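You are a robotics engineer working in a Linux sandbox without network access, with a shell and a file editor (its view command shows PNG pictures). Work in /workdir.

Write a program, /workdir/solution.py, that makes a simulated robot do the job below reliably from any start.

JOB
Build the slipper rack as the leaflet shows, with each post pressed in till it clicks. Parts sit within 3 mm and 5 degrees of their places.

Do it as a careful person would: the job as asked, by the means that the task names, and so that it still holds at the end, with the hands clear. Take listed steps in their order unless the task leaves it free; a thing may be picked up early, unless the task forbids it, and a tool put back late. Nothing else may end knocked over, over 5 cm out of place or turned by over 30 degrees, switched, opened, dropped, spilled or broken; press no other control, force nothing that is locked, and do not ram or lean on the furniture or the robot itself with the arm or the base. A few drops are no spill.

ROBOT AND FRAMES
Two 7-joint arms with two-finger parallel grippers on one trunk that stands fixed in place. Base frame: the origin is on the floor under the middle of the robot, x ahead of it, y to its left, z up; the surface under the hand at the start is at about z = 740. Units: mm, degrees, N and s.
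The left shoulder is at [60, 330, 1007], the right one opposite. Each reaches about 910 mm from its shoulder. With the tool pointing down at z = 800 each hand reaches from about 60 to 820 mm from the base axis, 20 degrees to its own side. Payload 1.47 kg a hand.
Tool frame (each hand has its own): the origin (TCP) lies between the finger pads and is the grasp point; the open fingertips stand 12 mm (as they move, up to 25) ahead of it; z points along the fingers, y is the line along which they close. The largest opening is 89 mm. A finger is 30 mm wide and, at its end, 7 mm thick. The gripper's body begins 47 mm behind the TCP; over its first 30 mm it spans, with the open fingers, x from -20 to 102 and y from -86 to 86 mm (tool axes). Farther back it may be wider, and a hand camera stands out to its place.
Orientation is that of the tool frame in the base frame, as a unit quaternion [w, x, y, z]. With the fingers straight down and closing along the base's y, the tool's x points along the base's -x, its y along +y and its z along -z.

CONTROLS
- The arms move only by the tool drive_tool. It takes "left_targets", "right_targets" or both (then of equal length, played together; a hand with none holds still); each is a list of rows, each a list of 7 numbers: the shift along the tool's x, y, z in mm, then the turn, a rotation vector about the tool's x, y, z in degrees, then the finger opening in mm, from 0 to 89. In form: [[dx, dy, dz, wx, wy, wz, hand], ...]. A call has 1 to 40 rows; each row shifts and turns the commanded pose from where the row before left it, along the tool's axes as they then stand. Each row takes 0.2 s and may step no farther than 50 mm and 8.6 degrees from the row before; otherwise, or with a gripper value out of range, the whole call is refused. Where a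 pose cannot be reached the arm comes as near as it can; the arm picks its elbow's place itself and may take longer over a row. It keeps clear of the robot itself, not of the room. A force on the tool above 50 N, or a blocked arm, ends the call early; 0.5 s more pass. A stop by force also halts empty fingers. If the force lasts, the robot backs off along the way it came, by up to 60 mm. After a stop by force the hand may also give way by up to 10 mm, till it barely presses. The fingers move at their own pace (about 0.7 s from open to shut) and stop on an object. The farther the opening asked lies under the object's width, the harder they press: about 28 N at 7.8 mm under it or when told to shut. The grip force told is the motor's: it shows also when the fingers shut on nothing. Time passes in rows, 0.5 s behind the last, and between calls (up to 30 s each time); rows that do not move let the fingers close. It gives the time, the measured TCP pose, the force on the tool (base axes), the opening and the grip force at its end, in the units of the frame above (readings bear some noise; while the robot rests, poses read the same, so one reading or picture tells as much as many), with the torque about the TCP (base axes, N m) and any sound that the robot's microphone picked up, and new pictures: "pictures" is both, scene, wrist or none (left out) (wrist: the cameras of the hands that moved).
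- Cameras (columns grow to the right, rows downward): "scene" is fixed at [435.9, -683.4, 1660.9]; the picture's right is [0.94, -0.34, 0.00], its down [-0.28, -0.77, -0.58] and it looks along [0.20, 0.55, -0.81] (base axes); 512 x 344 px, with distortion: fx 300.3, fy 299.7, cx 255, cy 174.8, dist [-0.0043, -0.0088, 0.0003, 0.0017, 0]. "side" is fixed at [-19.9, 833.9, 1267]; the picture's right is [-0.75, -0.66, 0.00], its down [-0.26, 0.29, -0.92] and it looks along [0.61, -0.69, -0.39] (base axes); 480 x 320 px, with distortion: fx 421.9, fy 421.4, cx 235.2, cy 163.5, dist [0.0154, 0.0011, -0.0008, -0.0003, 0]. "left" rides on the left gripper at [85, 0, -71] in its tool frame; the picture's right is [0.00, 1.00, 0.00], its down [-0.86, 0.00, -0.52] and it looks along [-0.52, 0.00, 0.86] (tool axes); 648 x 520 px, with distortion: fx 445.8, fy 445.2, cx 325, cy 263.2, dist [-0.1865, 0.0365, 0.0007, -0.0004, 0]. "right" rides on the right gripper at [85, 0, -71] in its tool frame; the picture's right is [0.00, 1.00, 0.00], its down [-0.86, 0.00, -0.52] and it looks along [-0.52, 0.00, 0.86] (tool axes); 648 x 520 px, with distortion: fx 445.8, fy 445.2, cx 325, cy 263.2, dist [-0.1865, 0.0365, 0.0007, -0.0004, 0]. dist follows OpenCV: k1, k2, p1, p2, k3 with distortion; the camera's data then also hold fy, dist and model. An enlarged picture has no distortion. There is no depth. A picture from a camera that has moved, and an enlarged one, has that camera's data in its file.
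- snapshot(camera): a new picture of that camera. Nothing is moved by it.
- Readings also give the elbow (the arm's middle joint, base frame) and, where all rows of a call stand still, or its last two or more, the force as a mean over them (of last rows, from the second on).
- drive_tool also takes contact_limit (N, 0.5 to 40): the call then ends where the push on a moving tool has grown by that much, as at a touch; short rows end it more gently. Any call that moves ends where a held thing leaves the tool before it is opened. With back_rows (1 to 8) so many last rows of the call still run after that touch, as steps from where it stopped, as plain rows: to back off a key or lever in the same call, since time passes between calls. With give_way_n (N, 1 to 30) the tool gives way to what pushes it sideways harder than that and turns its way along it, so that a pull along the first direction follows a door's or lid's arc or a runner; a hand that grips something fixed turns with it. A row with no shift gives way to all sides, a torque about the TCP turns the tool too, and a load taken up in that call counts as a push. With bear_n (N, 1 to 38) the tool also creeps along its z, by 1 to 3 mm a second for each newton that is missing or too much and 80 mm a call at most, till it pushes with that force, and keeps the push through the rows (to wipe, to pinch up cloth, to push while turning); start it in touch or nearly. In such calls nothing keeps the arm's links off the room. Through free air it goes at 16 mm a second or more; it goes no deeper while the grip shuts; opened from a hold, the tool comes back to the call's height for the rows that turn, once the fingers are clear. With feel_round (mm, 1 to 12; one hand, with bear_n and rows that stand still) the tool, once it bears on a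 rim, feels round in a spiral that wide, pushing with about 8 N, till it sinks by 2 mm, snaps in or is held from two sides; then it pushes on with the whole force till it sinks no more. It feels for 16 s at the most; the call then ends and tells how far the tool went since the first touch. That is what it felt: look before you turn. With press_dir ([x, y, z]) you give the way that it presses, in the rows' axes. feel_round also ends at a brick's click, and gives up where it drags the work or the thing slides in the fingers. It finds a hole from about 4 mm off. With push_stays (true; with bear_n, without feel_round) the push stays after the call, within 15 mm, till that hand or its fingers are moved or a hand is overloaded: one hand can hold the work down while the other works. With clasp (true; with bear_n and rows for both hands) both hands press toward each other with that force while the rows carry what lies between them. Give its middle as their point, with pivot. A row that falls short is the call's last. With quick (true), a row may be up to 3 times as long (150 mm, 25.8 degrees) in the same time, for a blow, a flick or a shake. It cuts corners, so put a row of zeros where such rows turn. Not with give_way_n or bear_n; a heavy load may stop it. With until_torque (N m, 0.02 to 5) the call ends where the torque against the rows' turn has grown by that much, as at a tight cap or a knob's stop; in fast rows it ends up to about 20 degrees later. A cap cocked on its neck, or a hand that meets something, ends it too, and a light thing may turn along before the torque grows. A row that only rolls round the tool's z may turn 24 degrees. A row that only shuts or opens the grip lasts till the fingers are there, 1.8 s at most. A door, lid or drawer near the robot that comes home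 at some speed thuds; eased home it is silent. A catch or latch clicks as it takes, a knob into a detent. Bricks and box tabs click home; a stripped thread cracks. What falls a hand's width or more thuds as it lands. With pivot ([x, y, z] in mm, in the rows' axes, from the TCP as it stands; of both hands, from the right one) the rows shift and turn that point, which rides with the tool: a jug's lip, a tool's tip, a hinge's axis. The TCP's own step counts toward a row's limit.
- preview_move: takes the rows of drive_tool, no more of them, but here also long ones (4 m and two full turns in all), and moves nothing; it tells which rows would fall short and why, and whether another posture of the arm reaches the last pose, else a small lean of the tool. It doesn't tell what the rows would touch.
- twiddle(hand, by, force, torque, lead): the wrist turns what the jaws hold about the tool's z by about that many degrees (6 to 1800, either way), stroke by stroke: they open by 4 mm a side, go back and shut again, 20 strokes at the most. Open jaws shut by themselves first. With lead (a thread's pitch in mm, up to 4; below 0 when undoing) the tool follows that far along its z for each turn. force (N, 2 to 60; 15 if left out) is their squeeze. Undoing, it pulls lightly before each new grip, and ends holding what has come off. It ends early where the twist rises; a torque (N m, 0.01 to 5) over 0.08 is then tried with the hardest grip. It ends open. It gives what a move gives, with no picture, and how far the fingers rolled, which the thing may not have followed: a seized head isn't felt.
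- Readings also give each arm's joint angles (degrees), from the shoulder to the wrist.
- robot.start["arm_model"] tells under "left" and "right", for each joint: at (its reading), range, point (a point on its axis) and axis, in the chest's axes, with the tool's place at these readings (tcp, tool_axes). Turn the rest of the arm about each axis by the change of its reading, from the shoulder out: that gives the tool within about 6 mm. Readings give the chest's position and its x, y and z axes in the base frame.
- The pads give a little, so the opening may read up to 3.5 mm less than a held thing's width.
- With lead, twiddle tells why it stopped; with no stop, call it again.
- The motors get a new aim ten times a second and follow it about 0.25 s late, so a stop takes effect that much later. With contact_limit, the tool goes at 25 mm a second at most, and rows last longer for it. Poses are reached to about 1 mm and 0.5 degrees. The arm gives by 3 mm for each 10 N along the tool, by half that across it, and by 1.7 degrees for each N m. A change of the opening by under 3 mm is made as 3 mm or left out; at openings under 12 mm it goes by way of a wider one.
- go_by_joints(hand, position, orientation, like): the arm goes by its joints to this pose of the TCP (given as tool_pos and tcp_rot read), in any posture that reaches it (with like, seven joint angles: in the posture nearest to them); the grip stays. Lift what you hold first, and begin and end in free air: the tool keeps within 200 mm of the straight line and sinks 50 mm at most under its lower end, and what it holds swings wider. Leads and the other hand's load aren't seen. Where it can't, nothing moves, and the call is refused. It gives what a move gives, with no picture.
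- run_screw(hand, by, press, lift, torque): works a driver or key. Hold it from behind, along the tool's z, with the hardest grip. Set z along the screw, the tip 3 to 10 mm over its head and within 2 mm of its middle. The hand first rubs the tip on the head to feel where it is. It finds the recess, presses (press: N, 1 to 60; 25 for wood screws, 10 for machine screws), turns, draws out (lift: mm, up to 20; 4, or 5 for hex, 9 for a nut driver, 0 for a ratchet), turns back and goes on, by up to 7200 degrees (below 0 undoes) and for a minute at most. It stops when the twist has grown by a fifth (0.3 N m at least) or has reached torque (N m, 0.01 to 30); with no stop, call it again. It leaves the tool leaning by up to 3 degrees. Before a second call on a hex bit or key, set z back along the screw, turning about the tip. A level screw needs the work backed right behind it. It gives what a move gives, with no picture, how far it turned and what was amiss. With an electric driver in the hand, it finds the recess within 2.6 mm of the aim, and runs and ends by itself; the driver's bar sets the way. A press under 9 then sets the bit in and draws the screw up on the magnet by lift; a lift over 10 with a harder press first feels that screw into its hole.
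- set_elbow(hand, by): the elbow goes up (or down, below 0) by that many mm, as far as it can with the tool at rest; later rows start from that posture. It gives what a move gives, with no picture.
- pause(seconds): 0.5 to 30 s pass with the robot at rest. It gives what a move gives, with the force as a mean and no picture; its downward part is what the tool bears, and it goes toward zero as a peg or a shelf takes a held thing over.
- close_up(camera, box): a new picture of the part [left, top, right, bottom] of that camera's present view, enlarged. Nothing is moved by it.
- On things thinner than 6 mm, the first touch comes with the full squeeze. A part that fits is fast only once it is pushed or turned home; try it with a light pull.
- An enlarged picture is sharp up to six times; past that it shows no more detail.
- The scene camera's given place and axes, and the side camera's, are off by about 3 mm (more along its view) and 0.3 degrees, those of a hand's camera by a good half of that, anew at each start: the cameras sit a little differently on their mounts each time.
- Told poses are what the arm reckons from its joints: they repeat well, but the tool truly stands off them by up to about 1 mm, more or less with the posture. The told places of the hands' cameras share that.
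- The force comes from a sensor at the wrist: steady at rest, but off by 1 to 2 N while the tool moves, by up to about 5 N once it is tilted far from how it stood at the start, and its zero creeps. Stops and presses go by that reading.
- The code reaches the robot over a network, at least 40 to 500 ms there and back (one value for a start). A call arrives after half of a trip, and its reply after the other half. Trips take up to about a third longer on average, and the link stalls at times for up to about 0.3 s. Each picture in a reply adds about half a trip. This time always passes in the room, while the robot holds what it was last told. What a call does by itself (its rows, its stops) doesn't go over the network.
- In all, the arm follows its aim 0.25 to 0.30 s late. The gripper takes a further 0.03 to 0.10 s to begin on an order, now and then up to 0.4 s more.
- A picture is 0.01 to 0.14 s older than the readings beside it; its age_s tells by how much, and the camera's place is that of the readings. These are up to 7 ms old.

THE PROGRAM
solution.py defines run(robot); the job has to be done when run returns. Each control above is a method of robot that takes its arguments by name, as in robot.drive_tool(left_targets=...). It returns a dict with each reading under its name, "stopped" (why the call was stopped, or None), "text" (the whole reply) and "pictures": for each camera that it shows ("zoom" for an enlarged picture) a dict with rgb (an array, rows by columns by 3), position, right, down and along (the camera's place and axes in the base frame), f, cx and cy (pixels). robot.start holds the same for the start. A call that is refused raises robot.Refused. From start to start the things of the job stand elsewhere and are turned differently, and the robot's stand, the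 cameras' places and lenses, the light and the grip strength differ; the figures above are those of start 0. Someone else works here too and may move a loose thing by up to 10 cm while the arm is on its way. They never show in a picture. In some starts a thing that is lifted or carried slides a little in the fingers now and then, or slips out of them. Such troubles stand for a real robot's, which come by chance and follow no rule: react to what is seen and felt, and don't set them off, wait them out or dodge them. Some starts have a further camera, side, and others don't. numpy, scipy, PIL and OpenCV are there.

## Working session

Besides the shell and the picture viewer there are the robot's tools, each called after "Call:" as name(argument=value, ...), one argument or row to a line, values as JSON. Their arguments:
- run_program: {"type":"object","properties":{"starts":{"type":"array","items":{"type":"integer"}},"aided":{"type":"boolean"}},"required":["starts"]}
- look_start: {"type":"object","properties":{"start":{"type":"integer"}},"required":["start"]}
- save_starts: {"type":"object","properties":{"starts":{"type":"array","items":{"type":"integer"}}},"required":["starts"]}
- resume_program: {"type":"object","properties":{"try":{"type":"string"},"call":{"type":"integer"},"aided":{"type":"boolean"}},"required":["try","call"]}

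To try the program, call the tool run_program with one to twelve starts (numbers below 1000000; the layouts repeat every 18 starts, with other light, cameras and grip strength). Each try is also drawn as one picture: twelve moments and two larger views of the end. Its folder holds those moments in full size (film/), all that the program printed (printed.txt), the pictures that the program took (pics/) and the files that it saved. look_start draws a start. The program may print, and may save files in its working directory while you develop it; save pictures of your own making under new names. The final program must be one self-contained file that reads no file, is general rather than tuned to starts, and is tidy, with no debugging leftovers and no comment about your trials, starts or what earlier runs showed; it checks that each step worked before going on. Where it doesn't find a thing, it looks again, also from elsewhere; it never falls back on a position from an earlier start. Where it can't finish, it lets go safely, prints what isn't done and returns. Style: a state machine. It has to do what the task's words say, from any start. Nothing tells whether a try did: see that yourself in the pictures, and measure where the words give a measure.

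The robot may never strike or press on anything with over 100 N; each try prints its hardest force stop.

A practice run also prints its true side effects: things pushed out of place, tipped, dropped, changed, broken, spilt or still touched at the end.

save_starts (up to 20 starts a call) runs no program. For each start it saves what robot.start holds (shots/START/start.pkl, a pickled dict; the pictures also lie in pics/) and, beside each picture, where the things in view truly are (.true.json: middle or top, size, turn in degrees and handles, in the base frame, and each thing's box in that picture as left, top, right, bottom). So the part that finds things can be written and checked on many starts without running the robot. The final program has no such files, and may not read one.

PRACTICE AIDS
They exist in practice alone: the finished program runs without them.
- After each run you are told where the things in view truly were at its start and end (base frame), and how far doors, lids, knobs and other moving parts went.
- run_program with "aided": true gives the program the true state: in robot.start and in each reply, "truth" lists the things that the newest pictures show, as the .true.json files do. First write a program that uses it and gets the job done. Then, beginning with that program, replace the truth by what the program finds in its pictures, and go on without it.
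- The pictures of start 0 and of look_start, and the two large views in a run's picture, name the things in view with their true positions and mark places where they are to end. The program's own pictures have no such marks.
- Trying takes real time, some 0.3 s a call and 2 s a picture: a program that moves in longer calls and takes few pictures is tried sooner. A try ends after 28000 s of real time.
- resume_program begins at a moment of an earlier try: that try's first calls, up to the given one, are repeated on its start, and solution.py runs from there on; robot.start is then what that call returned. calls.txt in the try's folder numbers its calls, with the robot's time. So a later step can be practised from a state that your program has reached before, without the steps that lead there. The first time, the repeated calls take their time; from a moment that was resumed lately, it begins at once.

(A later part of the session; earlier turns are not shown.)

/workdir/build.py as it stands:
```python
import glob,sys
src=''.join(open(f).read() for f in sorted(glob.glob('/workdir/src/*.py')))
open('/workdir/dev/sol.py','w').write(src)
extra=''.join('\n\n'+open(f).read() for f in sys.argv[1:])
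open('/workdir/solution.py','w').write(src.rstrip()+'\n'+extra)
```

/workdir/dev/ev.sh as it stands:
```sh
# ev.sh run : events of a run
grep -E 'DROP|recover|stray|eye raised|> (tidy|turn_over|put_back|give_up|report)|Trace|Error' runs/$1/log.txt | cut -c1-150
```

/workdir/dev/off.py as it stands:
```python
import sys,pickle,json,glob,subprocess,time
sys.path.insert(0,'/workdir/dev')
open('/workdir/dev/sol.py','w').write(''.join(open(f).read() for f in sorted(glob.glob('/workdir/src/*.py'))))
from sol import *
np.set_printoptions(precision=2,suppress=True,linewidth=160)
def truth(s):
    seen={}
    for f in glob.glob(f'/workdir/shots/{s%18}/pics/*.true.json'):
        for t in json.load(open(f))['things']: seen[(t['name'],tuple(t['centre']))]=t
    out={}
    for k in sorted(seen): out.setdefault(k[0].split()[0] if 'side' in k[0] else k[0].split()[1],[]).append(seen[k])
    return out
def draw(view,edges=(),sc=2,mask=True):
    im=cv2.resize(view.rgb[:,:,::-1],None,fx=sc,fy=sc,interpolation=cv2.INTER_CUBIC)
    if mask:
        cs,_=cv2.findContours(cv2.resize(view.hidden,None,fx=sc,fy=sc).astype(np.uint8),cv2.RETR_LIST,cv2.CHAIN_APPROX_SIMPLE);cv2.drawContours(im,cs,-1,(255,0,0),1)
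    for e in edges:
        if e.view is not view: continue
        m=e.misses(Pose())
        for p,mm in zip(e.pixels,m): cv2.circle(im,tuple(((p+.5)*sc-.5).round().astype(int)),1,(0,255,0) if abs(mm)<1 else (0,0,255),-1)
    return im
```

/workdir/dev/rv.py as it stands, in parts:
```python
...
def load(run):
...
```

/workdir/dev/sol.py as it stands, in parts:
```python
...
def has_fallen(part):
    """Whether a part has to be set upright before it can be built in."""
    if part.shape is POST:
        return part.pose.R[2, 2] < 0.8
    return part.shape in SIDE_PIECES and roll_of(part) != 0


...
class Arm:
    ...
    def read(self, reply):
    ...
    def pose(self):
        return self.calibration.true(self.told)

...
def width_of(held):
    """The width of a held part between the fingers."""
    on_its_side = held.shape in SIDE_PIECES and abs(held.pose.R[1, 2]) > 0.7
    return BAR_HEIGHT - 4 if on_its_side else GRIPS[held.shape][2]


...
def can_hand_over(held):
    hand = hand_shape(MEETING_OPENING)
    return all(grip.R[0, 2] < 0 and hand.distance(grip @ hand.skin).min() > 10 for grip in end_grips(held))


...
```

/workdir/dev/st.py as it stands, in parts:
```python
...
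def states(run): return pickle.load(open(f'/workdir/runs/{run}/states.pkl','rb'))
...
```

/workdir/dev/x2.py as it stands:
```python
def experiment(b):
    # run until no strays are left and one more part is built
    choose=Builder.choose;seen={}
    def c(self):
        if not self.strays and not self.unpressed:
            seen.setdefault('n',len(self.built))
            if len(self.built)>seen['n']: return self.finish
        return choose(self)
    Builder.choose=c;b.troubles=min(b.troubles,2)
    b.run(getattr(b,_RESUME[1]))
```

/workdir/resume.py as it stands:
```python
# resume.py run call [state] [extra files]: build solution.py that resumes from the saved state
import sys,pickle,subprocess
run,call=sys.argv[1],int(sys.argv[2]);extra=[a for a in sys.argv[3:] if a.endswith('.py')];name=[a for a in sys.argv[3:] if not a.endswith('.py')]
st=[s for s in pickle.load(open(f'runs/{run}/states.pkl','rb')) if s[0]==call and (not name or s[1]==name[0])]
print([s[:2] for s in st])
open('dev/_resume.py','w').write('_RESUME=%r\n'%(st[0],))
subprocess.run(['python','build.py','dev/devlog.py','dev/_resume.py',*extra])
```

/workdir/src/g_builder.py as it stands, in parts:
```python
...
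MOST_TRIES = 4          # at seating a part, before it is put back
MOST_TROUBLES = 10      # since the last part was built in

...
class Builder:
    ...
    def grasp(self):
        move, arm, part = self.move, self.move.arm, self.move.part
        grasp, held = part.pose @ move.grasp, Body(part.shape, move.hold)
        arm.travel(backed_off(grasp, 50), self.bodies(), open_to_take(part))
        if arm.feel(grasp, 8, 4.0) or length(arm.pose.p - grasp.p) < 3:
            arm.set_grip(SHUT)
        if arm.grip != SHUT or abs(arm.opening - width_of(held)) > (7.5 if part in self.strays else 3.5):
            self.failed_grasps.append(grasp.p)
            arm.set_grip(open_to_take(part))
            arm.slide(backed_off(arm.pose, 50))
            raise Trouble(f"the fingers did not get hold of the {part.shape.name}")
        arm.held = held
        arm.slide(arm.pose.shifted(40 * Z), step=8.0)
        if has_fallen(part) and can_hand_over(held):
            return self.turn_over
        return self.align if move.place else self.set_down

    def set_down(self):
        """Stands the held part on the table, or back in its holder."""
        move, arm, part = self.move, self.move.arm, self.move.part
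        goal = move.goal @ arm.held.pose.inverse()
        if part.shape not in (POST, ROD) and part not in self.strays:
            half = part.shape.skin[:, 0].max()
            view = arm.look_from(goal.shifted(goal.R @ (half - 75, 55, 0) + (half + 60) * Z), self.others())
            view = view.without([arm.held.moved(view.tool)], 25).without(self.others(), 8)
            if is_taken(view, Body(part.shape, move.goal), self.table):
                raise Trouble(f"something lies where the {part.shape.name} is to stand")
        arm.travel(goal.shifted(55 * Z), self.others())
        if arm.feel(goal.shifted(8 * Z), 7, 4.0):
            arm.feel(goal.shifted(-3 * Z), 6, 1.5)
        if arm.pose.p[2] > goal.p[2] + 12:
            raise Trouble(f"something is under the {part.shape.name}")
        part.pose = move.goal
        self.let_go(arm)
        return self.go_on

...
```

Call:
resume_program(
  try="028_start2",
  call=265,
)

```text
start 2: the program ran to its end; ended at 729 s after 46 calls; force stops 0; side effects: none; picture: runs/031_start2/film.png
truly, at the start (base frame, mm): rack base middle [635.0, 129.0, 753.0], turned -107.0 degrees; teal side piece middle [606.0, 621.0, 761.0], turned 67.0 degrees; teal side piece middle [507.0, 434.0, 761.0], turned -12.0 degrees; shelf rod middle [575.0, -96.0, 762.0], turned 90.0 degrees; shelf rod middle [575.0, -134.0, 762.0], turned 90.0 degrees; shelf rod middle [575.0, -176.0, 762.0], turned 90.0 degrees; pink side piece middle [418.0, 476.0, 754.0], turned 15.0 degrees; pink side piece middle [613.0, 425.0, 754.0], turned 167.0 degrees; shelf rod middle [575.0, -216.0, 762.0], turned 90.0 degrees; shelf rod middle [575.0, -254.0, 762.0], turned 90.0 degrees; shelf rod middle [575.0, -294.0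, 762.0], turned 90.0 degrees; rack post middle [670.0, 520.0, 799.0], turned -90.0 degrees; rack post middle [670.0, 470.0, 799.0], turned -90.0 degrees; rack post middle [670.0, 420.0, 799.0], turned -90.0 degrees; rack post middle [670.0, 370.0, 799.0], turned -90.0 degrees; rack post middle [720.0, 520.0, 799.0], turned -90.0 degrees
truly, at the end (base frame, mm): rack base middle [476.0, 124.0, 753.0], turned -90.0 degrees; teal side piece middle [476.0, 274.0, 862.0], turned -90.0 degrees; teal side piece middle [476.0, -26.0, 862.0], turned 90.0 degrees; shelf rod middle [518.0, 123.0, 865.0], turned 0.0 degrees; shelf rod middle [575.0, -134.0, 762.0], turned 90.0 degrees; shelf rod middle [575.0, -176.0, 762.0], turned 90.0 degrees; pink side piece middle [418.0, 476.0, 754.0], turned 15.0 degrees; pink side piece middle [613.0, 425.0, 754.0], turned 167.0 degrees; shelf rod middle [575.0, -216.0, 762.0], turned 90.0 degrees; shelf rod middle [575.0, -254.0, 762.0], turned 90.0 degrees; shelf rod middle [575.0, -294.0, 762.0], turned 90.0 degrees; rack post middle [551.0, -26.0, 805.0], turned -169.0 degrees; rack post middle [551.0, 274.0, 805.0], turned -150.0 degrees; rack post middle [401.0, 274.0, 805.0], turned -150.0 degrees; rack post middle [670.0, 370.0, 799.0], turned -90.0 degrees; rack post middle [401.0, -26.0, 805.0], turned 162.0 degrees
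Not done: 4 x post not in place, 5 x rod not in place, 2 x pink not in place.
```

```bash
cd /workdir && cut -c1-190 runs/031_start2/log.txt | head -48
```

```text
> tidy t 0 call 265
    #266 l n11 [ 480.7  539.5 1060.2] h25.0 l0.1 F [ 0.5 -0.7  0.5] w 88.8 J 27 -3 -52 104 -3 78 0 
    #267 l n0 [ 480.1  540.4 1059.6] h25.0 l0.2 F [ 0.3 -0.5  0.3] w 88.8 J -11 -2 -15 104 -1 78 -1 
    #268 r n18 [ 533.  -135.4 1130.4] h29.0 l31.1 F [-0.4  0.1  0.5] w 88.8 J -22 -21 36 118 26 50 -25 
    #269 r n2 [ 533.8 -135.  1128.3] h29.2 l30.9 F [-0.3  0.3  0.3] w 88.8 J -22 -20 37 118 25 50 -24 
    #270 r n2 [ 533.7 -134.9 1128.3] h29.2 l30.9 F [-0.3  0.3  0.6] w 88.8 J -22 -20 37 118 25 50 -24 
    #271 r n7 [ 478.6  -28.1 1128.5] h29.1 l30.9 F [-0.2  0.3  0.5] w 88.8 J -21 -25 48 117 24 50 -10 
    #272 r n2 [ 478.7  -28.3 1128.4] h29.1 l30.9 F [-0.2  0.5  0.5] w 88.8 J -21 -25 48 117 24 50 -10 
   fit v[0, 1] rod steel [ 6.6  0.1  9.9  0.   5.   1.  -0.4] share 0.83 n 179 [543.8 -60.9 761.9] h28.0 l5.0
   stray rod mid [543.8 -60.9 758.4] axis [ 8.8  4.7 -0.9] roll 0 notch 0.15
> grasp t 621.6 call 272
    #273 r n18 [666.3   4.9 816.6] h27.9 l0.1 F [0.2 0.5 0.2] w 28.4 J 7 64 46 56 -42 74 17 
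    #274 r n13 [667.1   4.1 767.9] h27.9 l0.1 F [-0.2  0.4  0.5] w 28.4 J 7 68 44 57 -43 69 18 
    #275 r n1 [667.    4.1 767.6] h27.9 l0.1 F [-0.3  0.5  0.5] w 12.8 J 7 68 44 57 -43 69 18 
    #276 r n6 [666.7   4.8 807. ] h27.9 l0.2 F [-0.2  0.4  0.2] w 12.8 J 8 64 44 56 -41 72 17 
> set_down t 637.6 call 276
    #277 r n29 [712.6 -96.  838. ] h0.2 l5.1 F [-0.1  0.3  0.1] w 12.8 J -4 57 42 65 -40 67 38 
    #278 r n12 [713.3 -95.2 790.8] h0.2 l4.7 F [0.  0.1 0.1] w 12.8 J -3 61 40 66 -41 62 38 
    #279 r n8 [713.2 -95.  781.9] h-0.2 l4.6 F [-0.7 -0.5  3.1] w 12.8 J -3 61 40 66 -41 61 39 
    #280 r n1 [713.1 -94.8 780.6] h-0.2 l5.1 F [0.  0.3 0.3] w 28.8 J -3 61 40 66 -42 61 39 
    #281 r n4 [713.  -94.9 825.2] h-0.2 l5.1 F [-0.2  0.4  0.1] w 28.8 J -4 58 43 65 -42 66 39 
> tidy t 652.3 call 281
    #282 r n18 [ 542.7 -172.7 1127.8] h24.3 l30.9 F [0.  0.5 0.2] w 88.8 J -39 -26 46 118 34 54 -30 
    #283 r n2 [ 542.1 -169.7 1129.2] h24.4 l31.1 F [0.  0.2 0.3] w 88.8 J -39 -26 46 118 34 53 -30 
    #284 r n2 [ 542.2 -169.7 1129.2] h24.4 l31.1 F [0.  0.2 0.3] w 88.8 J -39 -26 46 118 34 53 -30 
    #285 r n7 [ 542.   -50.6 1128.2] h24.3 l30.9 F [0.1 0.3 0.2] w 88.8 J -47 -23 66 109 28 51 -13 
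    #286 r n2 [ 542.   -50.4 1128. ] h24.3 l30.9 F [-0.1  0.4  0.3] w 88.8 J -47 -23 66 109 28 51 -13 
   fit v[2, 3] rod steel [ 1.7  1.7 13.6  0.   0.1 -0.1 -0.2] share 0.86 n 190 [575.7 -94.3 765.6] h-0.1 l0.1
   stray rod mid [575.7 -94.3 762.1] axis [10. -0. -0.] roll 0 notch 0.01
> choose t 661.8 call 286
> find_rack t 661.8 call 286
    #287 r n15 [ 474.4  123.6 1070. ] h90.0 l0.1 F [-0.2  0.2  0.2] w 28.8 J -104 -41 125 55 33 97 -57 
    #288 r n2 [ 474.7  123.3 1071.7] h90.0 l0.2 F [-0.2  0.1  0.2] w 28.8 J -104 -41 125 55 33 97 -57 
    #289 r n2 [ 474.7  123.3 1071.6] h90.0 l0.2 F [-0.1  0.   0.4] w 28.8 J -104 -41 125 55 33 97 -57 
   fit v[4] base black+teal+pink+cap [-0.7 -0.9  0.   0.   0.   0.1 -0.2] share 0.75 n 202 [475.9 122.7 740. ] h90.2 l0.0
> locate t 671.9 call 289 rod [575.7 -95.4 762. ] -> [  0.  -42.  124.5]
    #290 r n24 [ 481.  -540.7 1059.7] h-24.8 l0.3 F [0.  0.2 0.3] w 28.8 J -73 -2 45 103 2 78 -3 
    #291 r n0 [ 480.4 -539.8 1059.6] h-24.8 l0.3 F [0.1 0.5 0.3] w 28.8 J -43 -2 16 104 1 78 -2 
    #292 r n23 [ 396.4 -112.8  845.8] h-0.1 l12.0 F [0.2 0.2 0.4] w 28.8 J -20 -7 49 145 27 36 8 
    #293 r n2 [ 396.6 -112.9  846.1] h-0.1 l12.0 F [0.  0.4 0.3] w 28.8 J -20 -7 49 145 27 36 8 
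   fit v[5] rod steel [ 0.   3.4  0.   0.   0.   0.1 -0. ] share 0.70 n 43 [575.7 -92.  762. ] h0.1 l0.0
> grasp t 685.8 call 293
    #294 r n10 [ 574.4 -105.1  819.9] h-0.2 l12.1 F [0.2 0.3 0.7] w 28.8 J -15 31 38 111 -11 40 27 
    #295 r n13 [574.6 -92.9 772.2] h0.0 l12.0 F [0.  0.5 0.4] w 28.8 J -10 37 34 110 -15 35 30 
    #296 r n1 [574.9 -95.7 771.4] h-0.1 l11.9 F [-0.2 -3.9  0.4] w 12.8 J -10 37 34 110 -15 35 29 
    #297 r n6 [574.9 -92.8 812.5] h0.0 l12.0 F [-0.1  0.1 -0.1] w 12.8 J -12 33 37 109 -12 40 28 
> align t 694.8 call 297
    #298 r n21 [518.1 -57.  949.6] h90.4 l0.1 F [0.  0.2 0. ] w 12.8 J -20 22 59 103 -21 66 -45 
```

```bash
cd /workdir && sh dev/ev.sh 028_start7 | tail -n +12 | head -14; python - <<'E'
import pickle
for r in ('028_start7','028_start12'):
    print([(s[0],s[1]) for s in pickle.load(open(f'/workdir/runs/{r}/states.pkl','rb')) if s[1] in('tidy','survey','withdraw')])
E
sh dev/ev.sh 028_start12 | tail -n +13 | head -40
```

```text
> tidy t 565.8 call 240
   stray pink mid [561.1 400.5 754.8] axis [-2.4 -9.7 -0. ] roll 0 notch 0.43
   DROP teal in align
> recover t 606.8 call 256 the teal slipped out of the fingers
> tidy t 644.3 call 273
   stray teal mid [514.  103.9 766.9] axis [-9.9  1.1  0. ] roll 90 notch 0.03
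> tidy t 675.1 call 284
   stray teal mid [513.6 104.7 764.6] axis [-9.9  1.2 -0.1] roll 90 notch 0.01
> tidy t 733.8 call 311
   stray teal mid [514.1 103.9 767.2] axis [-9.9  1.2 -0. ] roll 90 notch 0.01
> recover t 740.9 call 315 no teal can be taken to its place
> tidy t 781.4 call 332
   stray teal mid [513.9 103.8 766.9] axis [-9.9  1.2  0. ] roll 90 notch 0.01
> recover t 795.7 call 337 no teal can be taken to its place
[(0, 'survey'), (52, 'survey'), (99, 'withdraw'), (100, 'survey'), (113, 'tidy'), (140, 'tidy'), (195, 'withdraw'), (196, 'survey'), (212, 'tidy'), (225, 'withdraw'), (226, 'survey'), (240, 'tidy'), (256, 'withdraw'), (257, 'survey'), (273, 'tidy'), (284, 'tidy'), (311, 'tidy'), (315, 'withdraw'), (316, 'survey'), (332, 'tidy'), (337, 'withdraw'), (338, 'survey'), (351, 'tidy'), (356, 'withdraw'), (357, 'survey'), (374, 'tidy'), (379, 'withdraw'), (380, 'survey'), (394, 'tidy'), (399, 'withdraw'), (400, 'survey'), (415, 'tidy'), (421, 'withdraw'), (422, 'survey'), (437, 'tidy'), (442, 'withdraw'), (443, 'survey'), (460, 'tidy'), (464, 'withdraw'), (465, 'survey'), (478, 'tidy'), (483, 'withdraw'), (484, 'survey'), (500, 'tidy'), (504, 'withdraw'), (505, 'survey'), (521, 'tidy')]
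[(0, 'survey'), (18, 'withdraw'), (19, 'survey'), (35, 'tidy'), (43, 'withdraw'), (44, 'survey'), (57, 'tidy'), (64, 'withdraw'), (65, 'survey'), (79, 'tidy'), (86, 'withdraw'), (87, 'survey'), (101, 'tidy'), (108, 'withdraw'), (109, 'survey'), (123, 'tidy'), (130, 'withdraw'), (131, 'survey'), (144, 'tidy'), (152, 'withdraw'), (153, 'survey'), (169, 'tidy'), (176, 'withdraw'), (177, 'survey'), (193, 'tidy'), (199, 'withdraw'), (200, 'survey'), (214, 'tidy'), (242, 'withdraw'), (252, 'survey'), (302, 'survey'), (393, 'withdraw'), (394, 'survey'), (409, 'tidy'), (435, 'tidy'), (451, 'withdraw'), (452, 'survey'), (464, 'tidy'), (483, 'tidy'), (496, 'tidy'), (510, 'tidy'), (523, 'tidy'), (538, 'tidy'), (547, 'withdraw'), (548, 'survey'), (563, 'tidy'), (567, 'withdraw'), (568, 'survey'), (586, 'tidy'), (603, 'tidy')]
> recover t 335.1 call 108 the teal does not stand upright
> tidy t 376.6 call 123
   stray teal mid [431.  199.3 755.1] axis [-6.7 -7.5  0. ] roll 0 notch 0.33
> recover t 402.4 call 130 the teal does not stand upright
> tidy t 442.5 call 144
   stray teal mid [431.2 199.2 754.4] axis [-6.7 -7.5 -0. ] roll 0 notch 0.34
> recover t 471.6 call 152 the teal does not stand upright
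> tidy t 516.5 call 169
   stray teal mid [430.9 199.3 754.6] axis [-6.7 -7.5  0. ] roll 0 notch 0.34
> recover t 544.3 call 176 the teal does not stand upright
> tidy t 589.1 call 193
   stray teal mid [431.1 199.2 754.6] axis [-6.7 -7.5  0. ] roll 0 notch 0.33
> recover t 615.3 call 199 the teal is not where it was
> tidy t 657.3 call 214
   stray teal mid [431.1 199.2 755. ] axis [-6.7 -7.5  0. ] roll 0 notch 0.39
> recover t 748.3 call 242 the robot refused a move (it found no way there; nothing moved)
> put_back t 748.3 call 242
> recover t 1174.5 call 393 the post slipped out of the fingers
> tidy t 1216.0 call 409
   stray post mid [618.6 461.  755.9] axis [6.7 7.4 1.2] roll 0 notch 0.05
> tidy t 1285.5 call 435
   stray post mid [618.5 461.3 758.1] axis [6.6 7.3 1.4] roll 0 notch 0.00
   DROP teal in align
> recover t 1329.4 call 451 the teal slipped out of the fingers
> tidy t 1367.7 call 464
   stray teal mid [572.  386.3 757.1] axis [ 5.4 -8.4  0. ] roll 0 notch 0.35
   stray post mid [620.2 457.  754.3] axis [5.6 8.3 0.5] roll 0 notch 0.08
> tidy t 1421.9 call 483
   stray post mid [499.3 681.1 752.8] axis [7.7 6.3 0.4] roll 0 notch 0.04
> tidy t 1454.8 call 496
   stray post mid [498.7 681.3 753. ] axis [7.7 6.3 0.5] roll 0 notch 0.02
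> tidy t 1489.0 call 510
   stray post mid [499.4 681.6 753.4] axis [7.7 6.4 0.4] roll 0 notch 0.01
> tidy t 1522.0 call 523
   stray post mid [500.  678.6 753.4] axis [7.7 6.4 0.4] roll 0 notch -0.00
> tidy t 1558.2 call 538
   stray post mid [501.3 680.3 753.3] axis [7.6 6.4 0.4] roll -1 notch -0.01
> recover t 1581.6 call 547 the fingers missed the post
> tidy t 1623.2 call 563
> recover t 1637.7 call 567 it is not clear how the post lies
```

```bash
cd /workdir && python resume.py 028_start7 273 tidy dev/x2.py; grep -n -B12 -A2 'refused' runs/028_start12/log.txt | cut -c1-200 | head -30
```

```text
[(273, 'tidy')]
431-    #235 l n2 [ 625.3   91.9 1018.4] h-98.8 l0.2 F [0.5 0.7 1.1] w 29.3 J -14 44 65 67 -39 90 -56 
432-   fit v[79] base black [-1.4 -2.   0.   0.   0.  -0.1 -0. ] share 0.67 n 131 [638.4 159.7 740. ] h81.1 l0.0
433-> grasp t 725.5 call 235
434-    #236 l n12 [638.7 159.8 818.3] h-99.2 l0.0 F [0.6 0.5 1.2] w 29.3 J -27 54 60 90 -50 66 -55 
435-    #237 l n13 [638.7 159.1 767.3] h-98.8 l0.0 F [0.5 0.5 1.1] w 29.3 J -25 58 56 91 -53 61 -53 
436-    #238 l n1 [637.9 159.2 767.5] h-98.8 l0.3 F [-2.   1.2  1.7] w 12.7 J -25 58 56 91 -53 61 -53 
437-    #239 l n6 [639.5 158.9 808.3] h-98.7 l0.0 F [ 0.3  0.5 -3.1] w 12.7 J -26 55 59 90 -51 65 -54 
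438-> set_down t 736.7 call 239
439-    #240 l n16 [412.   65.4 991.9] h-90.3 l0.4 F [ 0.5  0.7 -3.1] w 12.7 J -62 25 110 119 -25 72 -33 
440-    #241 l n2 [412.   65.4 991.6] h-90.2 l0.4 F [ 0.6  0.7 -3. ] w 12.7 J -62 25 110 119 -25 71 -33 
441-    #242 l n22 [ 479.5  539.6 1059. ] h25.0 l0.0 F [ 0.6  0.4 -3. ] w 12.7 J -110 32 103 102 -31 86 23 
442-    #242 l n0 [ 479.5  539.6 1059. ] h25.0 l0.0 F [ 0.6  0.4 -3. ] w 12.7 J -110 32 103 102 -31 86 23 
443:> recover t 748.3 call 242 the robot refused a move (it found no way there; nothing moved)
444-> withdraw t 748.3 call 242
445-> put_back t 748.3 call 242
```

Call:
resume_program(
  try="028_start7",
  call=273,
)

```text
start 7: the program ran to its end; ended at 779 s after 43 calls; force stops 0; side effects: none; picture: runs/032_start7/film.png
truly, at the start (base frame, mm): rack base middle [581.0, 98.0, 753.0], turned -109.0 degrees; teal side piece middle [478.0, 446.0, 761.0], turned 7.0 degrees; teal side piece middle [663.0, 474.0, 761.0], turned -175.0 degrees; shelf rod middle [625.0, -146.0, 762.0], turned 90.0 degrees; shelf rod middle [625.0, -184.0, 762.0], turned 90.0 degrees; shelf rod middle [625.0, -226.0, 762.0], turned 90.0 degrees; pink side piece middle [569.0, 397.0, 754.0], turned -2.0 degrees; pink side piece middle [866.0, 420.0, 754.0], turned 0.0 degrees; shelf rod middle [625.0, -266.0, 762.0], turned 90.0 degrees; shelf rod middle [625.0, -304.0, 762.0], turned 90.0 degrees; shelf rod middle [625.0, -344.0, 762.0], turned 90.0 degrees; rack post middle [720.0, 470.0, 799.0], turned -90.0 degrees; rack post middle [720.0, 420.0, 799.0], turned -90.0 degrees; rack post middle [720.0, 370.0, 799.0], turned -90.0 degrees; rack post middle [720.0, 320.0, 799.0], turned -90.0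 degrees; rack post middle [770.0, 470.0, 799.0], turned -90.0 degrees
truly, at the end (base frame, mm): rack base middle [515.0, 89.0, 753.0], turned -90.0 degrees; teal side piece middle [651.0, 637.0, 761.0], turned -122.0 degrees; teal side piece middle [663.0, 474.0, 761.0], turned -175.0 degrees; shelf rod middle [625.0, -146.0, 762.0], turned 90.0 degrees; shelf rod middle [625.0, -184.0, 762.0], turned 90.0 degrees; shelf rod middle [625.0, -226.0, 762.0], turned 90.0 degrees; pink side piece middle [563.0, 400.0, 754.0], turned -13.0 degrees; pink side piece middle [866.0, 420.0, 754.0], turned 0.0 degrees; shelf rod middle [625.0, -266.0, 762.0], turned 90.0 degrees; shelf rod middle [625.0, -304.0, 762.0], turned 90.0 degrees; shelf rod middle [625.0, -344.0, 762.0], turned 90.0 degrees; rack post middle [591.0, -61.0, 805.0], turned -169.0 degrees; rack post middle [589.0, 239.0, 805.0], turned 61.0 degrees; rack post middle [439.0, 239.0, 805.0], turned -149.0 degrees; rack post middle [720.0, 320.0, 799.0], turned -90.0 degrees; rack post middle [441.0, -61.0, 805.0], turned 177.0 degrees
Trouble: the right hand did not get hold of the teal.
Trouble: something is under the teal.
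Trouble: something is under the teal.
Trouble: something is under the teal.
Trouble: something is under the teal.
Trouble: something is under the teal.
Trouble: something is under the teal.
Trouble: something is under the teal.
Not done: 4 x post not in place, 6 x rod not in place, 2 x teal not in place, 2 x pink not in place.
```

```bash
cd /workdir && cut -c1-200 runs/032_start7/log.txt | head -50; python build.py; python dev/rv.py 2 1 032_start7:0,1
```

```text
> tidy t 0 call 273
    #274 l n21 [484.7 181.8 927.8] h-26.0 l30.7 F [-0.2  0.4 -1.9] w 88.8 J 54 -19 -39 152 -25 13 9 
    #275 l n2 [482.1 183.7 927.4] h-26.0 l31.1 F [-0.5  0.2 -1.7] w 88.8 J 52 -20 -38 153 -26 13 10 
    #276 l n2 [482.2 183.6 927.6] h-26.0 l31.1 F [-0.6  0.3 -1.6] w 88.8 J 52 -20 -38 153 -26 13 10 
    #277 l n7 [476.8  63.7 927.9] h-26.0 l31.1 F [-0.4  0.2 -1.8] w 88.8 J 54 -7 -23 144 -26 13 28 
    #278 l n2 [476.8  63.8 928. ] h-26.0 l30.8 F [-0.5  0.4 -1.7] w 88.8 J 54 -7 -23 144 -24 13 27 
   fit v[0, 1] teal teal [ 0.2 -0.8 -9.5  0.   0.4 -0.6  0.1] share 0.39 n 213 [513.9 104.8 747.5] h173.4 l0.4
   fit v[0, 1] teal teal [8.  2.2 7.5 0.  5.5 1.1 0.8] share 0.37 n 278 [505.8 102.7 772.6] h175.1 l5.5
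   fit v[0, 1] teal teal [ 1.7  0.  14.5  0.  -0.2 -0.6  1. ] share 0.53 n 400 [512.3 104.2 767.2] h173.4 l0.2
   fit v[0, 1] teal teal [ 2.   1.  12.2  0.  -0.  -0.6  2. ] share 0.58 n 425 [511.9 103.2 766.5] h173.4 l0.0
   stray teal mid [512.3 104.2 767.2] axis [-9.9  1.1  0. ] roll 90 notch 0.01
> grasp t 654.6 call 278
    #279 l n11 [512.  102.8 841.1] h-6.8 l0.3 F [ 0.3 -0.1  0.3] w 38.8 J 56 19 -30 118 13 46 11 
    #280 l n13 [512.7 103.3 790.2] h-6.3 l0.2 F [0.  0.  0.3] w 38.8 J 53 25 -27 120 17 39 8 
    #281 l n1 [513.7 102.2 794.6] h-6.3 l0.2 F [-2.2  0.4  7.8] w 22.8 J 54 24 -28 119 16 40 9 
    #282 l n6 [512.8 103.8 830.4] h-6.3 l0.0 F [ 0.2  0.1 -0.4] w 19.6 J 55 20 -29 119 13 45 11 
> turn_over t 667.4 call 282
    #283 l n25 [ 449.9   -1.3 1100.4] h-90.2 l45.3 F [ 1.1 -0.5 -2.6] w 19.6 J 65 -13 -35 120 39 53 -80 
    #284 r n20 [ 454.7 -118.9 1189.1] h0.1 l45.3 F [-0.9  0.5  0.5] w 47.6 J -36 -19 33 107 56 92 -4 
    #285 r n2 [ 454.6 -118.1 1186.7] h0.1 l45.3 F [-1.2  0.5  0.3] w 47.6 J -36 -19 33 108 56 92 -4 
    #286 r n15 [ 456.4  -92.9 1160.3] h-0.3 l44.9 F [-0.5 -0.6  1. ] w 48.0 J -34 -19 36 112 57 86 -5 ['stopped in row 12 (right hand): the force ']
    #287 r n1 [ 455.1  -93.7 1161.5] h0.1 l44.8 F [-1.4 -2.   1.3] w 0.0 J -34 -19 36 111 56 87 -4 
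    #288 r n1 [ 454.7  -93.  1161. ] h-0.3 l44.9 F [-0.7  0.4  0.5] w 47.6 J -34 -19 36 112 56 87 -4 
    #289 r n5 [ 455.4 -129.3 1196.8] h0.4 l45.3 F [-0.8  0.5  0.4] w 47.6 J -35 -18 31 106 54 94 -4 
> recover t 686.1 call 289 the right hand did not get hold of the teal
> withdraw t 686.1 call 289
> put_back t 686.1 call 289
> set_down t 686.1 call 289
    #290 l n31 [674.8 627.6 833.2] h-49.7 l0.6 F [ 0.1  0.  -0.3] w 17.2 J 0 61 -49 61 43 74 -93 
    #291 l n2 [679.4 619.9 831.2] h-49.8 l0.6 F [ 0.3  0.  -0.4] w 17.2 J 0 61 -48 60 43 74 -93 
    #292 l n12 [678.9 620.3 795.8] h-49.8 l0.6 F [-0.1 -0.1  0.8] w 17.2 J 0 63 -46 63 44 70 -94 ['stopped in row 12 (left hand): the force o']
> recover t 697.2 call 292 something is under the teal
> withdraw t 697.2 call 292
    #293 l n5 [679.6 619.3 855.9] h-49.8 l0.2 F [ 0.1  0.  -0.1] w 17.2 J -1 59 -47 59 40 76 -91 
> put_back t 698.8 call 293
> set_down t 698.8 call 293
    #294 l n29 [681.  619.7 830.7] h129.9 l0.5 F [ 0.3 -0.1 -0.4] w 16.8 J 5 70 -67 59 61 81 82 
    #295 l n12 [681.  620.5 795.3] h129.9 l0.7 F [-0.3 -0.3  0.9] w 16.8 J 5 73 -65 59 61 78 83 ['stopped in row 12 (left hand): the force o']
> recover t 708.6 call 295 something is under the teal
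> withdraw t 708.6 call 295
    #296 l n5 [680.5 620.8 855.4] h129.9 l0.5 F [ 0.3 -0.1 -0.1] w 16.8 J 3 68 -66 56 58 84 84 
> put_back t 710.2 call 296
> set_down t 710.2 call 296
    #297 l n31 [559.2 609.6 830.5] h-60.5 l0.4 F [ 0.3  0.2 -0.3] w 16.8 J 11 39 -48 101 35 56 -112 
    #298 l n12 [559.8 609.2 795.4] h-60.9 l0.6 F [0.3 0.5 0.3] w 16.8 J 9 42 -45 102 37 52 -114 ['stopped in row 11 (left hand): the force o']
> recover t 720.1 call 298 something is under the teal
> withdraw t 720.1 call 298
    #299 l n5 [559.7 609.2 855.4] h-60.8 l0.4 F [ 0.  -0.4 -0.4] w 16.8 J 11 36 -48 100 31 58 -110 
> put_back t 721.8 call 299
> set_down t 721.8 call 299
```

View /workdir/v/a.png

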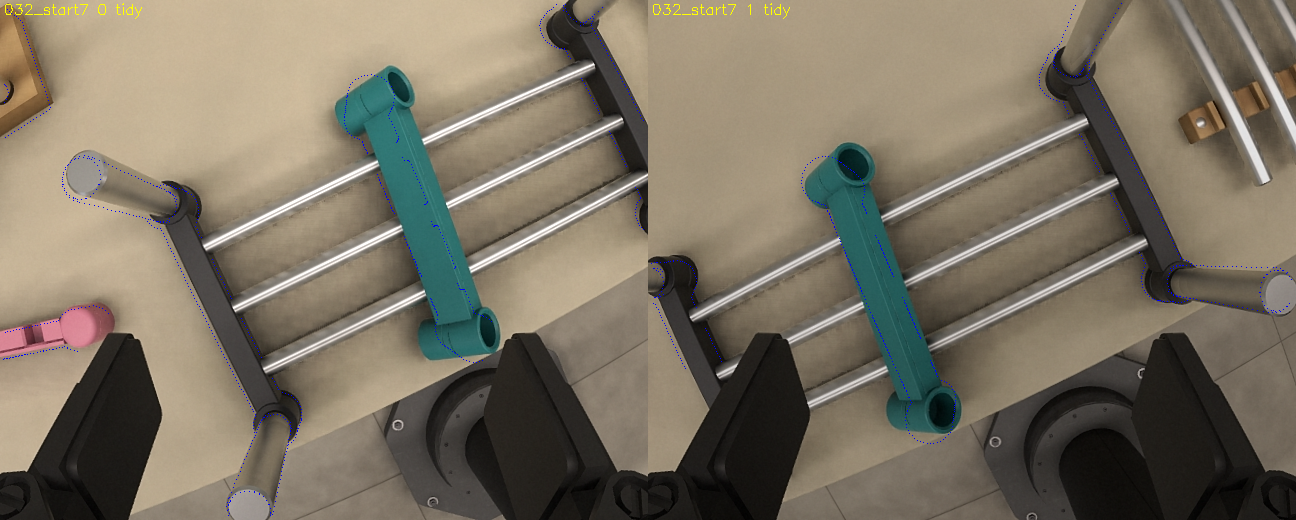

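```bash
cd /workdir && sed -n 445,470p runs/028_start12/log.txt | cut -c1-180; grep -h -A6 '> grasp' runs/027_start46/log.txt | cut -c1-150 | head -30
```

```text
> put_back t 748.3 call 242
> set_down t 748.3 call 242
    #243 l n4 [ 479.7  539.5 1060.1] h25.0 l0.0 F [ 0.6  0.5 -2.9] w 12.7 J -110 32 103 102 -31 86 23 
    #244 l n0 [ 479.4  539.9 1059.7] h25.0 l0.0 F [ 0.7  0.6 -2.8] w 12.7 J -40 -2 13 104 0 78 -2 
    #245 l n23 [570.9  80.1 992.5] h-98.8 l0.1 F [ 0.7  0.5 -3.1] w 12.7 J -6 22 39 89 -15 74 -63 
    #246 l n2 [570.9  80.  992.6] h-98.8 l0.1 F [ 0.7  0.5 -3. ] w 12.7 J -6 22 39 89 -15 74 -63 
    #247 l n12 [639.2 159.3 824.5] h-98.9 l0.2 F [ 0.7  0.5 -3.1] w 12.7 J -8 39 31 92 -23 56 -68 
    #248 l n2 [637.2 159.7 822.2] h-98.9 l0.3 F [ 0.5  0.5 -3.1] w 12.7 J -8 38 31 93 -23 55 -69 
    #249 l n12 [639.2 159.9 775.3] h-98.9 l0.4 F [ 0.7  0.5 -3. ] w 12.7 J -8 44 30 93 -27 51 -66 
    #250 l n7 [639.1 159.7 772.9] h-98.9 l0.2 F [ 0.7  0.6 -1.8] w 12.7 J -8 44 30 93 -27 50 -66 ['stopped in row 6 (left hand): the force on']
    #251 l n1 [639.1 159.6 772.9] h-98.9 l0.2 F [0.6 0.5 1.2] w 29.3 J -8 44 30 93 -27 50 -66 
    #252 l n4 [638.7 159.6 818. ] h-98.9 l0.1 F [0.7 0.6 1. ] w 29.3 J -9 40 32 92 -24 55 -68 
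> survey t 775.0 call 252
    #253 l n28 [ 480.4  540.  1059.9] h24.5 l0.3 F [0.5 0.7 1. ] w 29.3 J -36 -2 9 104 0 78 -2 
    #254 r n13 [ 502.8 -329.7 1155.7] h-0.0 l30.9 F [-0.1  0.2  1.2] w 88.8 J -22 -31 17 125 14 54 -10 
    #255 r n2 [ 502.9 -329.9 1155.7] h-0.1 l30.9 F [-0.2  0.1  1.3] w 88.8 J -22 -31 17 125 14 54 -10 
    #256 r n12 [ 503.5  -49.9 1154.6] h0.0 l31.3 F [0.  0.1 1. ] w 88.8 J -28 -21 56 108 2 56 30 
    #257 r n2 [ 503.5  -50.  1154.6] h0.0 l31.3 F [0.  0.2 1.1] w 88.8 J -28 -21 56 108 2 56 30 
    #258 r n21 [ 480.8 -540.3 1061.9] h-24.8 l0.2 F [-0.1  0.2  0.9] w 88.8 J -37 -2 10 104 0 78 -2 
    #259 r n2 [ 479.3 -539.9 1059.9] h-24.8 l0.3 F [0.1 0.5 0.7] w 88.8 J -37 -2 10 104 0 78 -2 
    #260 l n14 [ 475.7  259.9 1153.8] h0.2 l30.9 F [ 0.3  1.3 -0.2] w 88.8 J -24 -38 26 128 17 57 -4 
    #261 l n2 [ 474.6  259.5 1156.2] h0.2 l30.9 F [ 0.4  1.2 -0.2] w 88.8 J -24 -38 26 128 17 57 -4 
    #262 l n2 [ 474.6  259.5 1156. ] h0.2 l30.9 F [ 0.3  1.3 -0.2] w 88.8 J -24 -38 26 128 17 57 -4 
    #263 l n15 [ 464.7  619.9 1155. ] h-0.1 l31.3 F [0.3 1.5 0. ] w 88.8 J -28 -14 -14 111 20 61 -49 
    #264 l n2 [ 464.7  619.7 1155.2] h-0.1 l31.3 F [0.4 1.3 0. ] w 88.8 J -28 -14 -14 111 20 61 -49 
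    #265 l n12 [ 692.8  508.5 1096. ] h-0.2 l30.9 F [0.3 1.5 0. ] w 88.8 J -16 14 -2 90 13 47 -25 
> grasp t 523.0 call 189
    #190 l n10 [527.4 595.4 818.1] h26.3 l0.1 F [-0.1  0.1 -0.2] w 31.5 J -15 25 -16 112 9 45 -10 
    #191 l n13 [527.2 596.1 766.8] h26.3 l0.4 F [0.  0.1 0. ] w 31.5 J -16 30 -14 112 12 39 -12 
    #192 l n1 [527.4 596.2 767.2] h26.3 l0.4 F [0.2 0.  0. ] w 24.1 J -16 30 -14 112 12 39 -12 
    #193 l n6 [527.1 595.9 806.9] h26.3 l0.4 F [ 0.   0.2 -1.1] w 24.1 J -16 26 -15 112 10 44 -10 
> turn_over t 535.7 call 193
    #194 l n30 [ 451.    -0.3 1090.5] h-89.9 l45.0 F [ 0.2 -0.2 -1.6] w 24.1 J 18 -10 7 119 50 59 -87 
--
> grasp t 610.1 call 219
    #220 l n13 [628.5 687.4 818.5] h-0.2 l0.2 F [ 0.2  0.5 -0.1] w 31.8 J -26 50 -10 68 9 63 -37 
    #221 l n13 [630.  687.3 767.8] h-0.2 l0.2 F [-0.3  0.  -0.1] w 31.8 J -26 54 -10 69 9 57 -37 
    #222 l n1 [629.6 687.6 767.9] h-0.2 l0.3 F [0.  0.1 0.2] w 24.1 J -26 54 -10 69 9 57 -37 
    #223 l n6 [629.8 687.6 808. ] h-0.2 l0.4 F [ 0.2  0.4 -0.6] w 24.1 J -26 51 -10 68 8 62 -36 
> turn_over t 623.4 call 223
    #224 l n32 [ 450.2   -0.5 1089.7] h-89.8 l45.3 F [ 0.5  0.1 -1.1] w 24.1 J 7 -11 17 120 52 60 -89 
```

```bash
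cd /workdir && python - <<'E'
s=open('src/g_builder.py').read()
s=s.replace("""        if has_fallen(part) and can_hand_over(held):
""","""        if has_fallen(part) and can_hand_over(held) and abs(arm.opening - width_of(held)) < 1.5:
""")
s=s.replace("""        if arm.pose.p[2] > goal.p[2] + 12:
""","""        if arm.pose.p[2] > goal.p[2] + (45 if part in self.strays else 12):
""")
s=s.replace("MOST_TROUBLES = 10 ","MOST_TROUBLES = 16 ")
open('src/g_builder.py','w').write(s)
E
python resume.py 028_start7 273 tidy dev/x2.py
```

```text
[(273, 'tidy')]
```

Call:
resume_program(
  try="028_start7",
  call=273,
)

```text
start 7: the program ran to its end; ended at 850 s after 83 calls; force stops 0; side effects: none; picture: runs/033_start7/film.png
truly, at the start (base frame, mm): rack base middle [581.0, 98.0, 753.0], turned -109.0 degrees; teal side piece middle [478.0, 446.0, 761.0], turned 7.0 degrees; teal side piece middle [663.0, 474.0, 761.0], turned -175.0 degrees; shelf rod middle [625.0, -146.0, 762.0], turned 90.0 degrees; shelf rod middle [625.0, -184.0, 762.0], turned 90.0 degrees; shelf rod middle [625.0, -226.0, 762.0], turned 90.0 degrees; pink side piece middle [569.0, 397.0, 754.0], turned -2.0 degrees; pink side piece middle [866.0, 420.0, 754.0], turned 0.0 degrees; shelf rod middle [625.0, -266.0, 762.0], turned 90.0 degrees; shelf rod middle [625.0, -304.0, 762.0], turned 90.0 degrees; shelf rod middle [625.0, -344.0, 762.0], turned 90.0 degrees; rack post middle [720.0, 470.0, 799.0], turned -90.0 degrees; rack post middle [720.0, 420.0, 799.0], turned -90.0 degrees; rack post middle [720.0, 370.0, 799.0], turned -90.0 degrees; rack post middle [720.0, 320.0, 799.0], turned -90.0 degrees; rack post middle [770.0, 470.0, 799.0], turned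 -90.0 degrees
truly, at the end (base frame, mm): rack base middle [515.0, 89.0, 753.0], turned -90.0 degrees; teal side piece middle [681.0, 618.0, 761.0], turned 41.0 degrees; teal side piece middle [515.0, -61.0, 862.0], turned 90.0 degrees; shelf rod middle [625.0, -146.0, 762.0], turned 90.0 degrees; shelf rod middle [625.0, -184.0, 762.0], turned 90.0 degrees; shelf rod middle [625.0, -226.0, 762.0], turned 90.0 degrees; pink side piece middle [563.0, 400.0, 754.0], turned -13.0 degrees; pink side piece middle [866.0, 420.0, 754.0], turned 0.0 degrees; shelf rod middle [625.0, -266.0, 762.0], turned 90.0 degrees; shelf rod middle [625.0, -304.0, 762.0], turned 90.0 degrees; shelf rod middle [625.0, -344.0, 762.0], turned 90.0 degrees; rack post middle [590.0, -61.0, 805.0], turned -170.0 degrees; rack post middle [589.0, 239.0, 805.0], turned 61.0 degrees; rack post middle [439.0, 239.0, 805.0], turned -150.0 degrees; rack post middle [720.0, 320.0, 799.0], turned -90.0 degrees; rack post middle [440.0, -61.0, 805.0], turned 177.0 degrees
Not done: 4 x post not in place, 6 x rod not in place, 1 x teal not in place, 2 x pink not in place.
```

```bash
cd /workdir && grep -v '#' runs/033_start7/log.txt | grep -v ' fit ' | cut -c1-150 | head -30; rm -rf src_033; cp -r src src_033; python build.py dev/devlog.py dev/drop.py
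```

```text
> tidy t 0 call 273
   stray teal mid [512.1 104.2 767.5] axis [-9.9  1.1  0. ] roll 90 notch 0.02
> grasp t 654.5 call 278
> set_down t 667.3 call 282
> tidy t 678.9 call 286
   stray teal mid [685.1 619.9 765.9] axis [-6.4  7.7  0. ] roll 180 notch -0.08
> grasp t 688.3 call 291
> turn_over t 702.5 call 295
> put_back t 746.1 call 310
> set_down t 746.1 call 310
> tidy t 761.9 call 316
   stray teal mid [679.3 617.2 757.2] axis [ 6.4 -7.7 -0. ] roll 0 notch 0.33
> choose t 771.4 call 321
> find_rack t 771.4 call 321
> locate t 781.4 call 324 teal [659.8 475.3 740. ] -> [-150.    0.  101.]
> choose t 788.8 call 327
> find_rack t 788.8 call 327
> locate t 796.2 call 330 teal [662.4 474.9 740. ] -> [-150.   -0.  101.]
> grasp t 802.8 call 332
> align t 810.8 call 336
> insert t 818.3 call 339
> press t 830.3 call 347
> finish t 839.9 call 353
> report t 850.1 call 356
```

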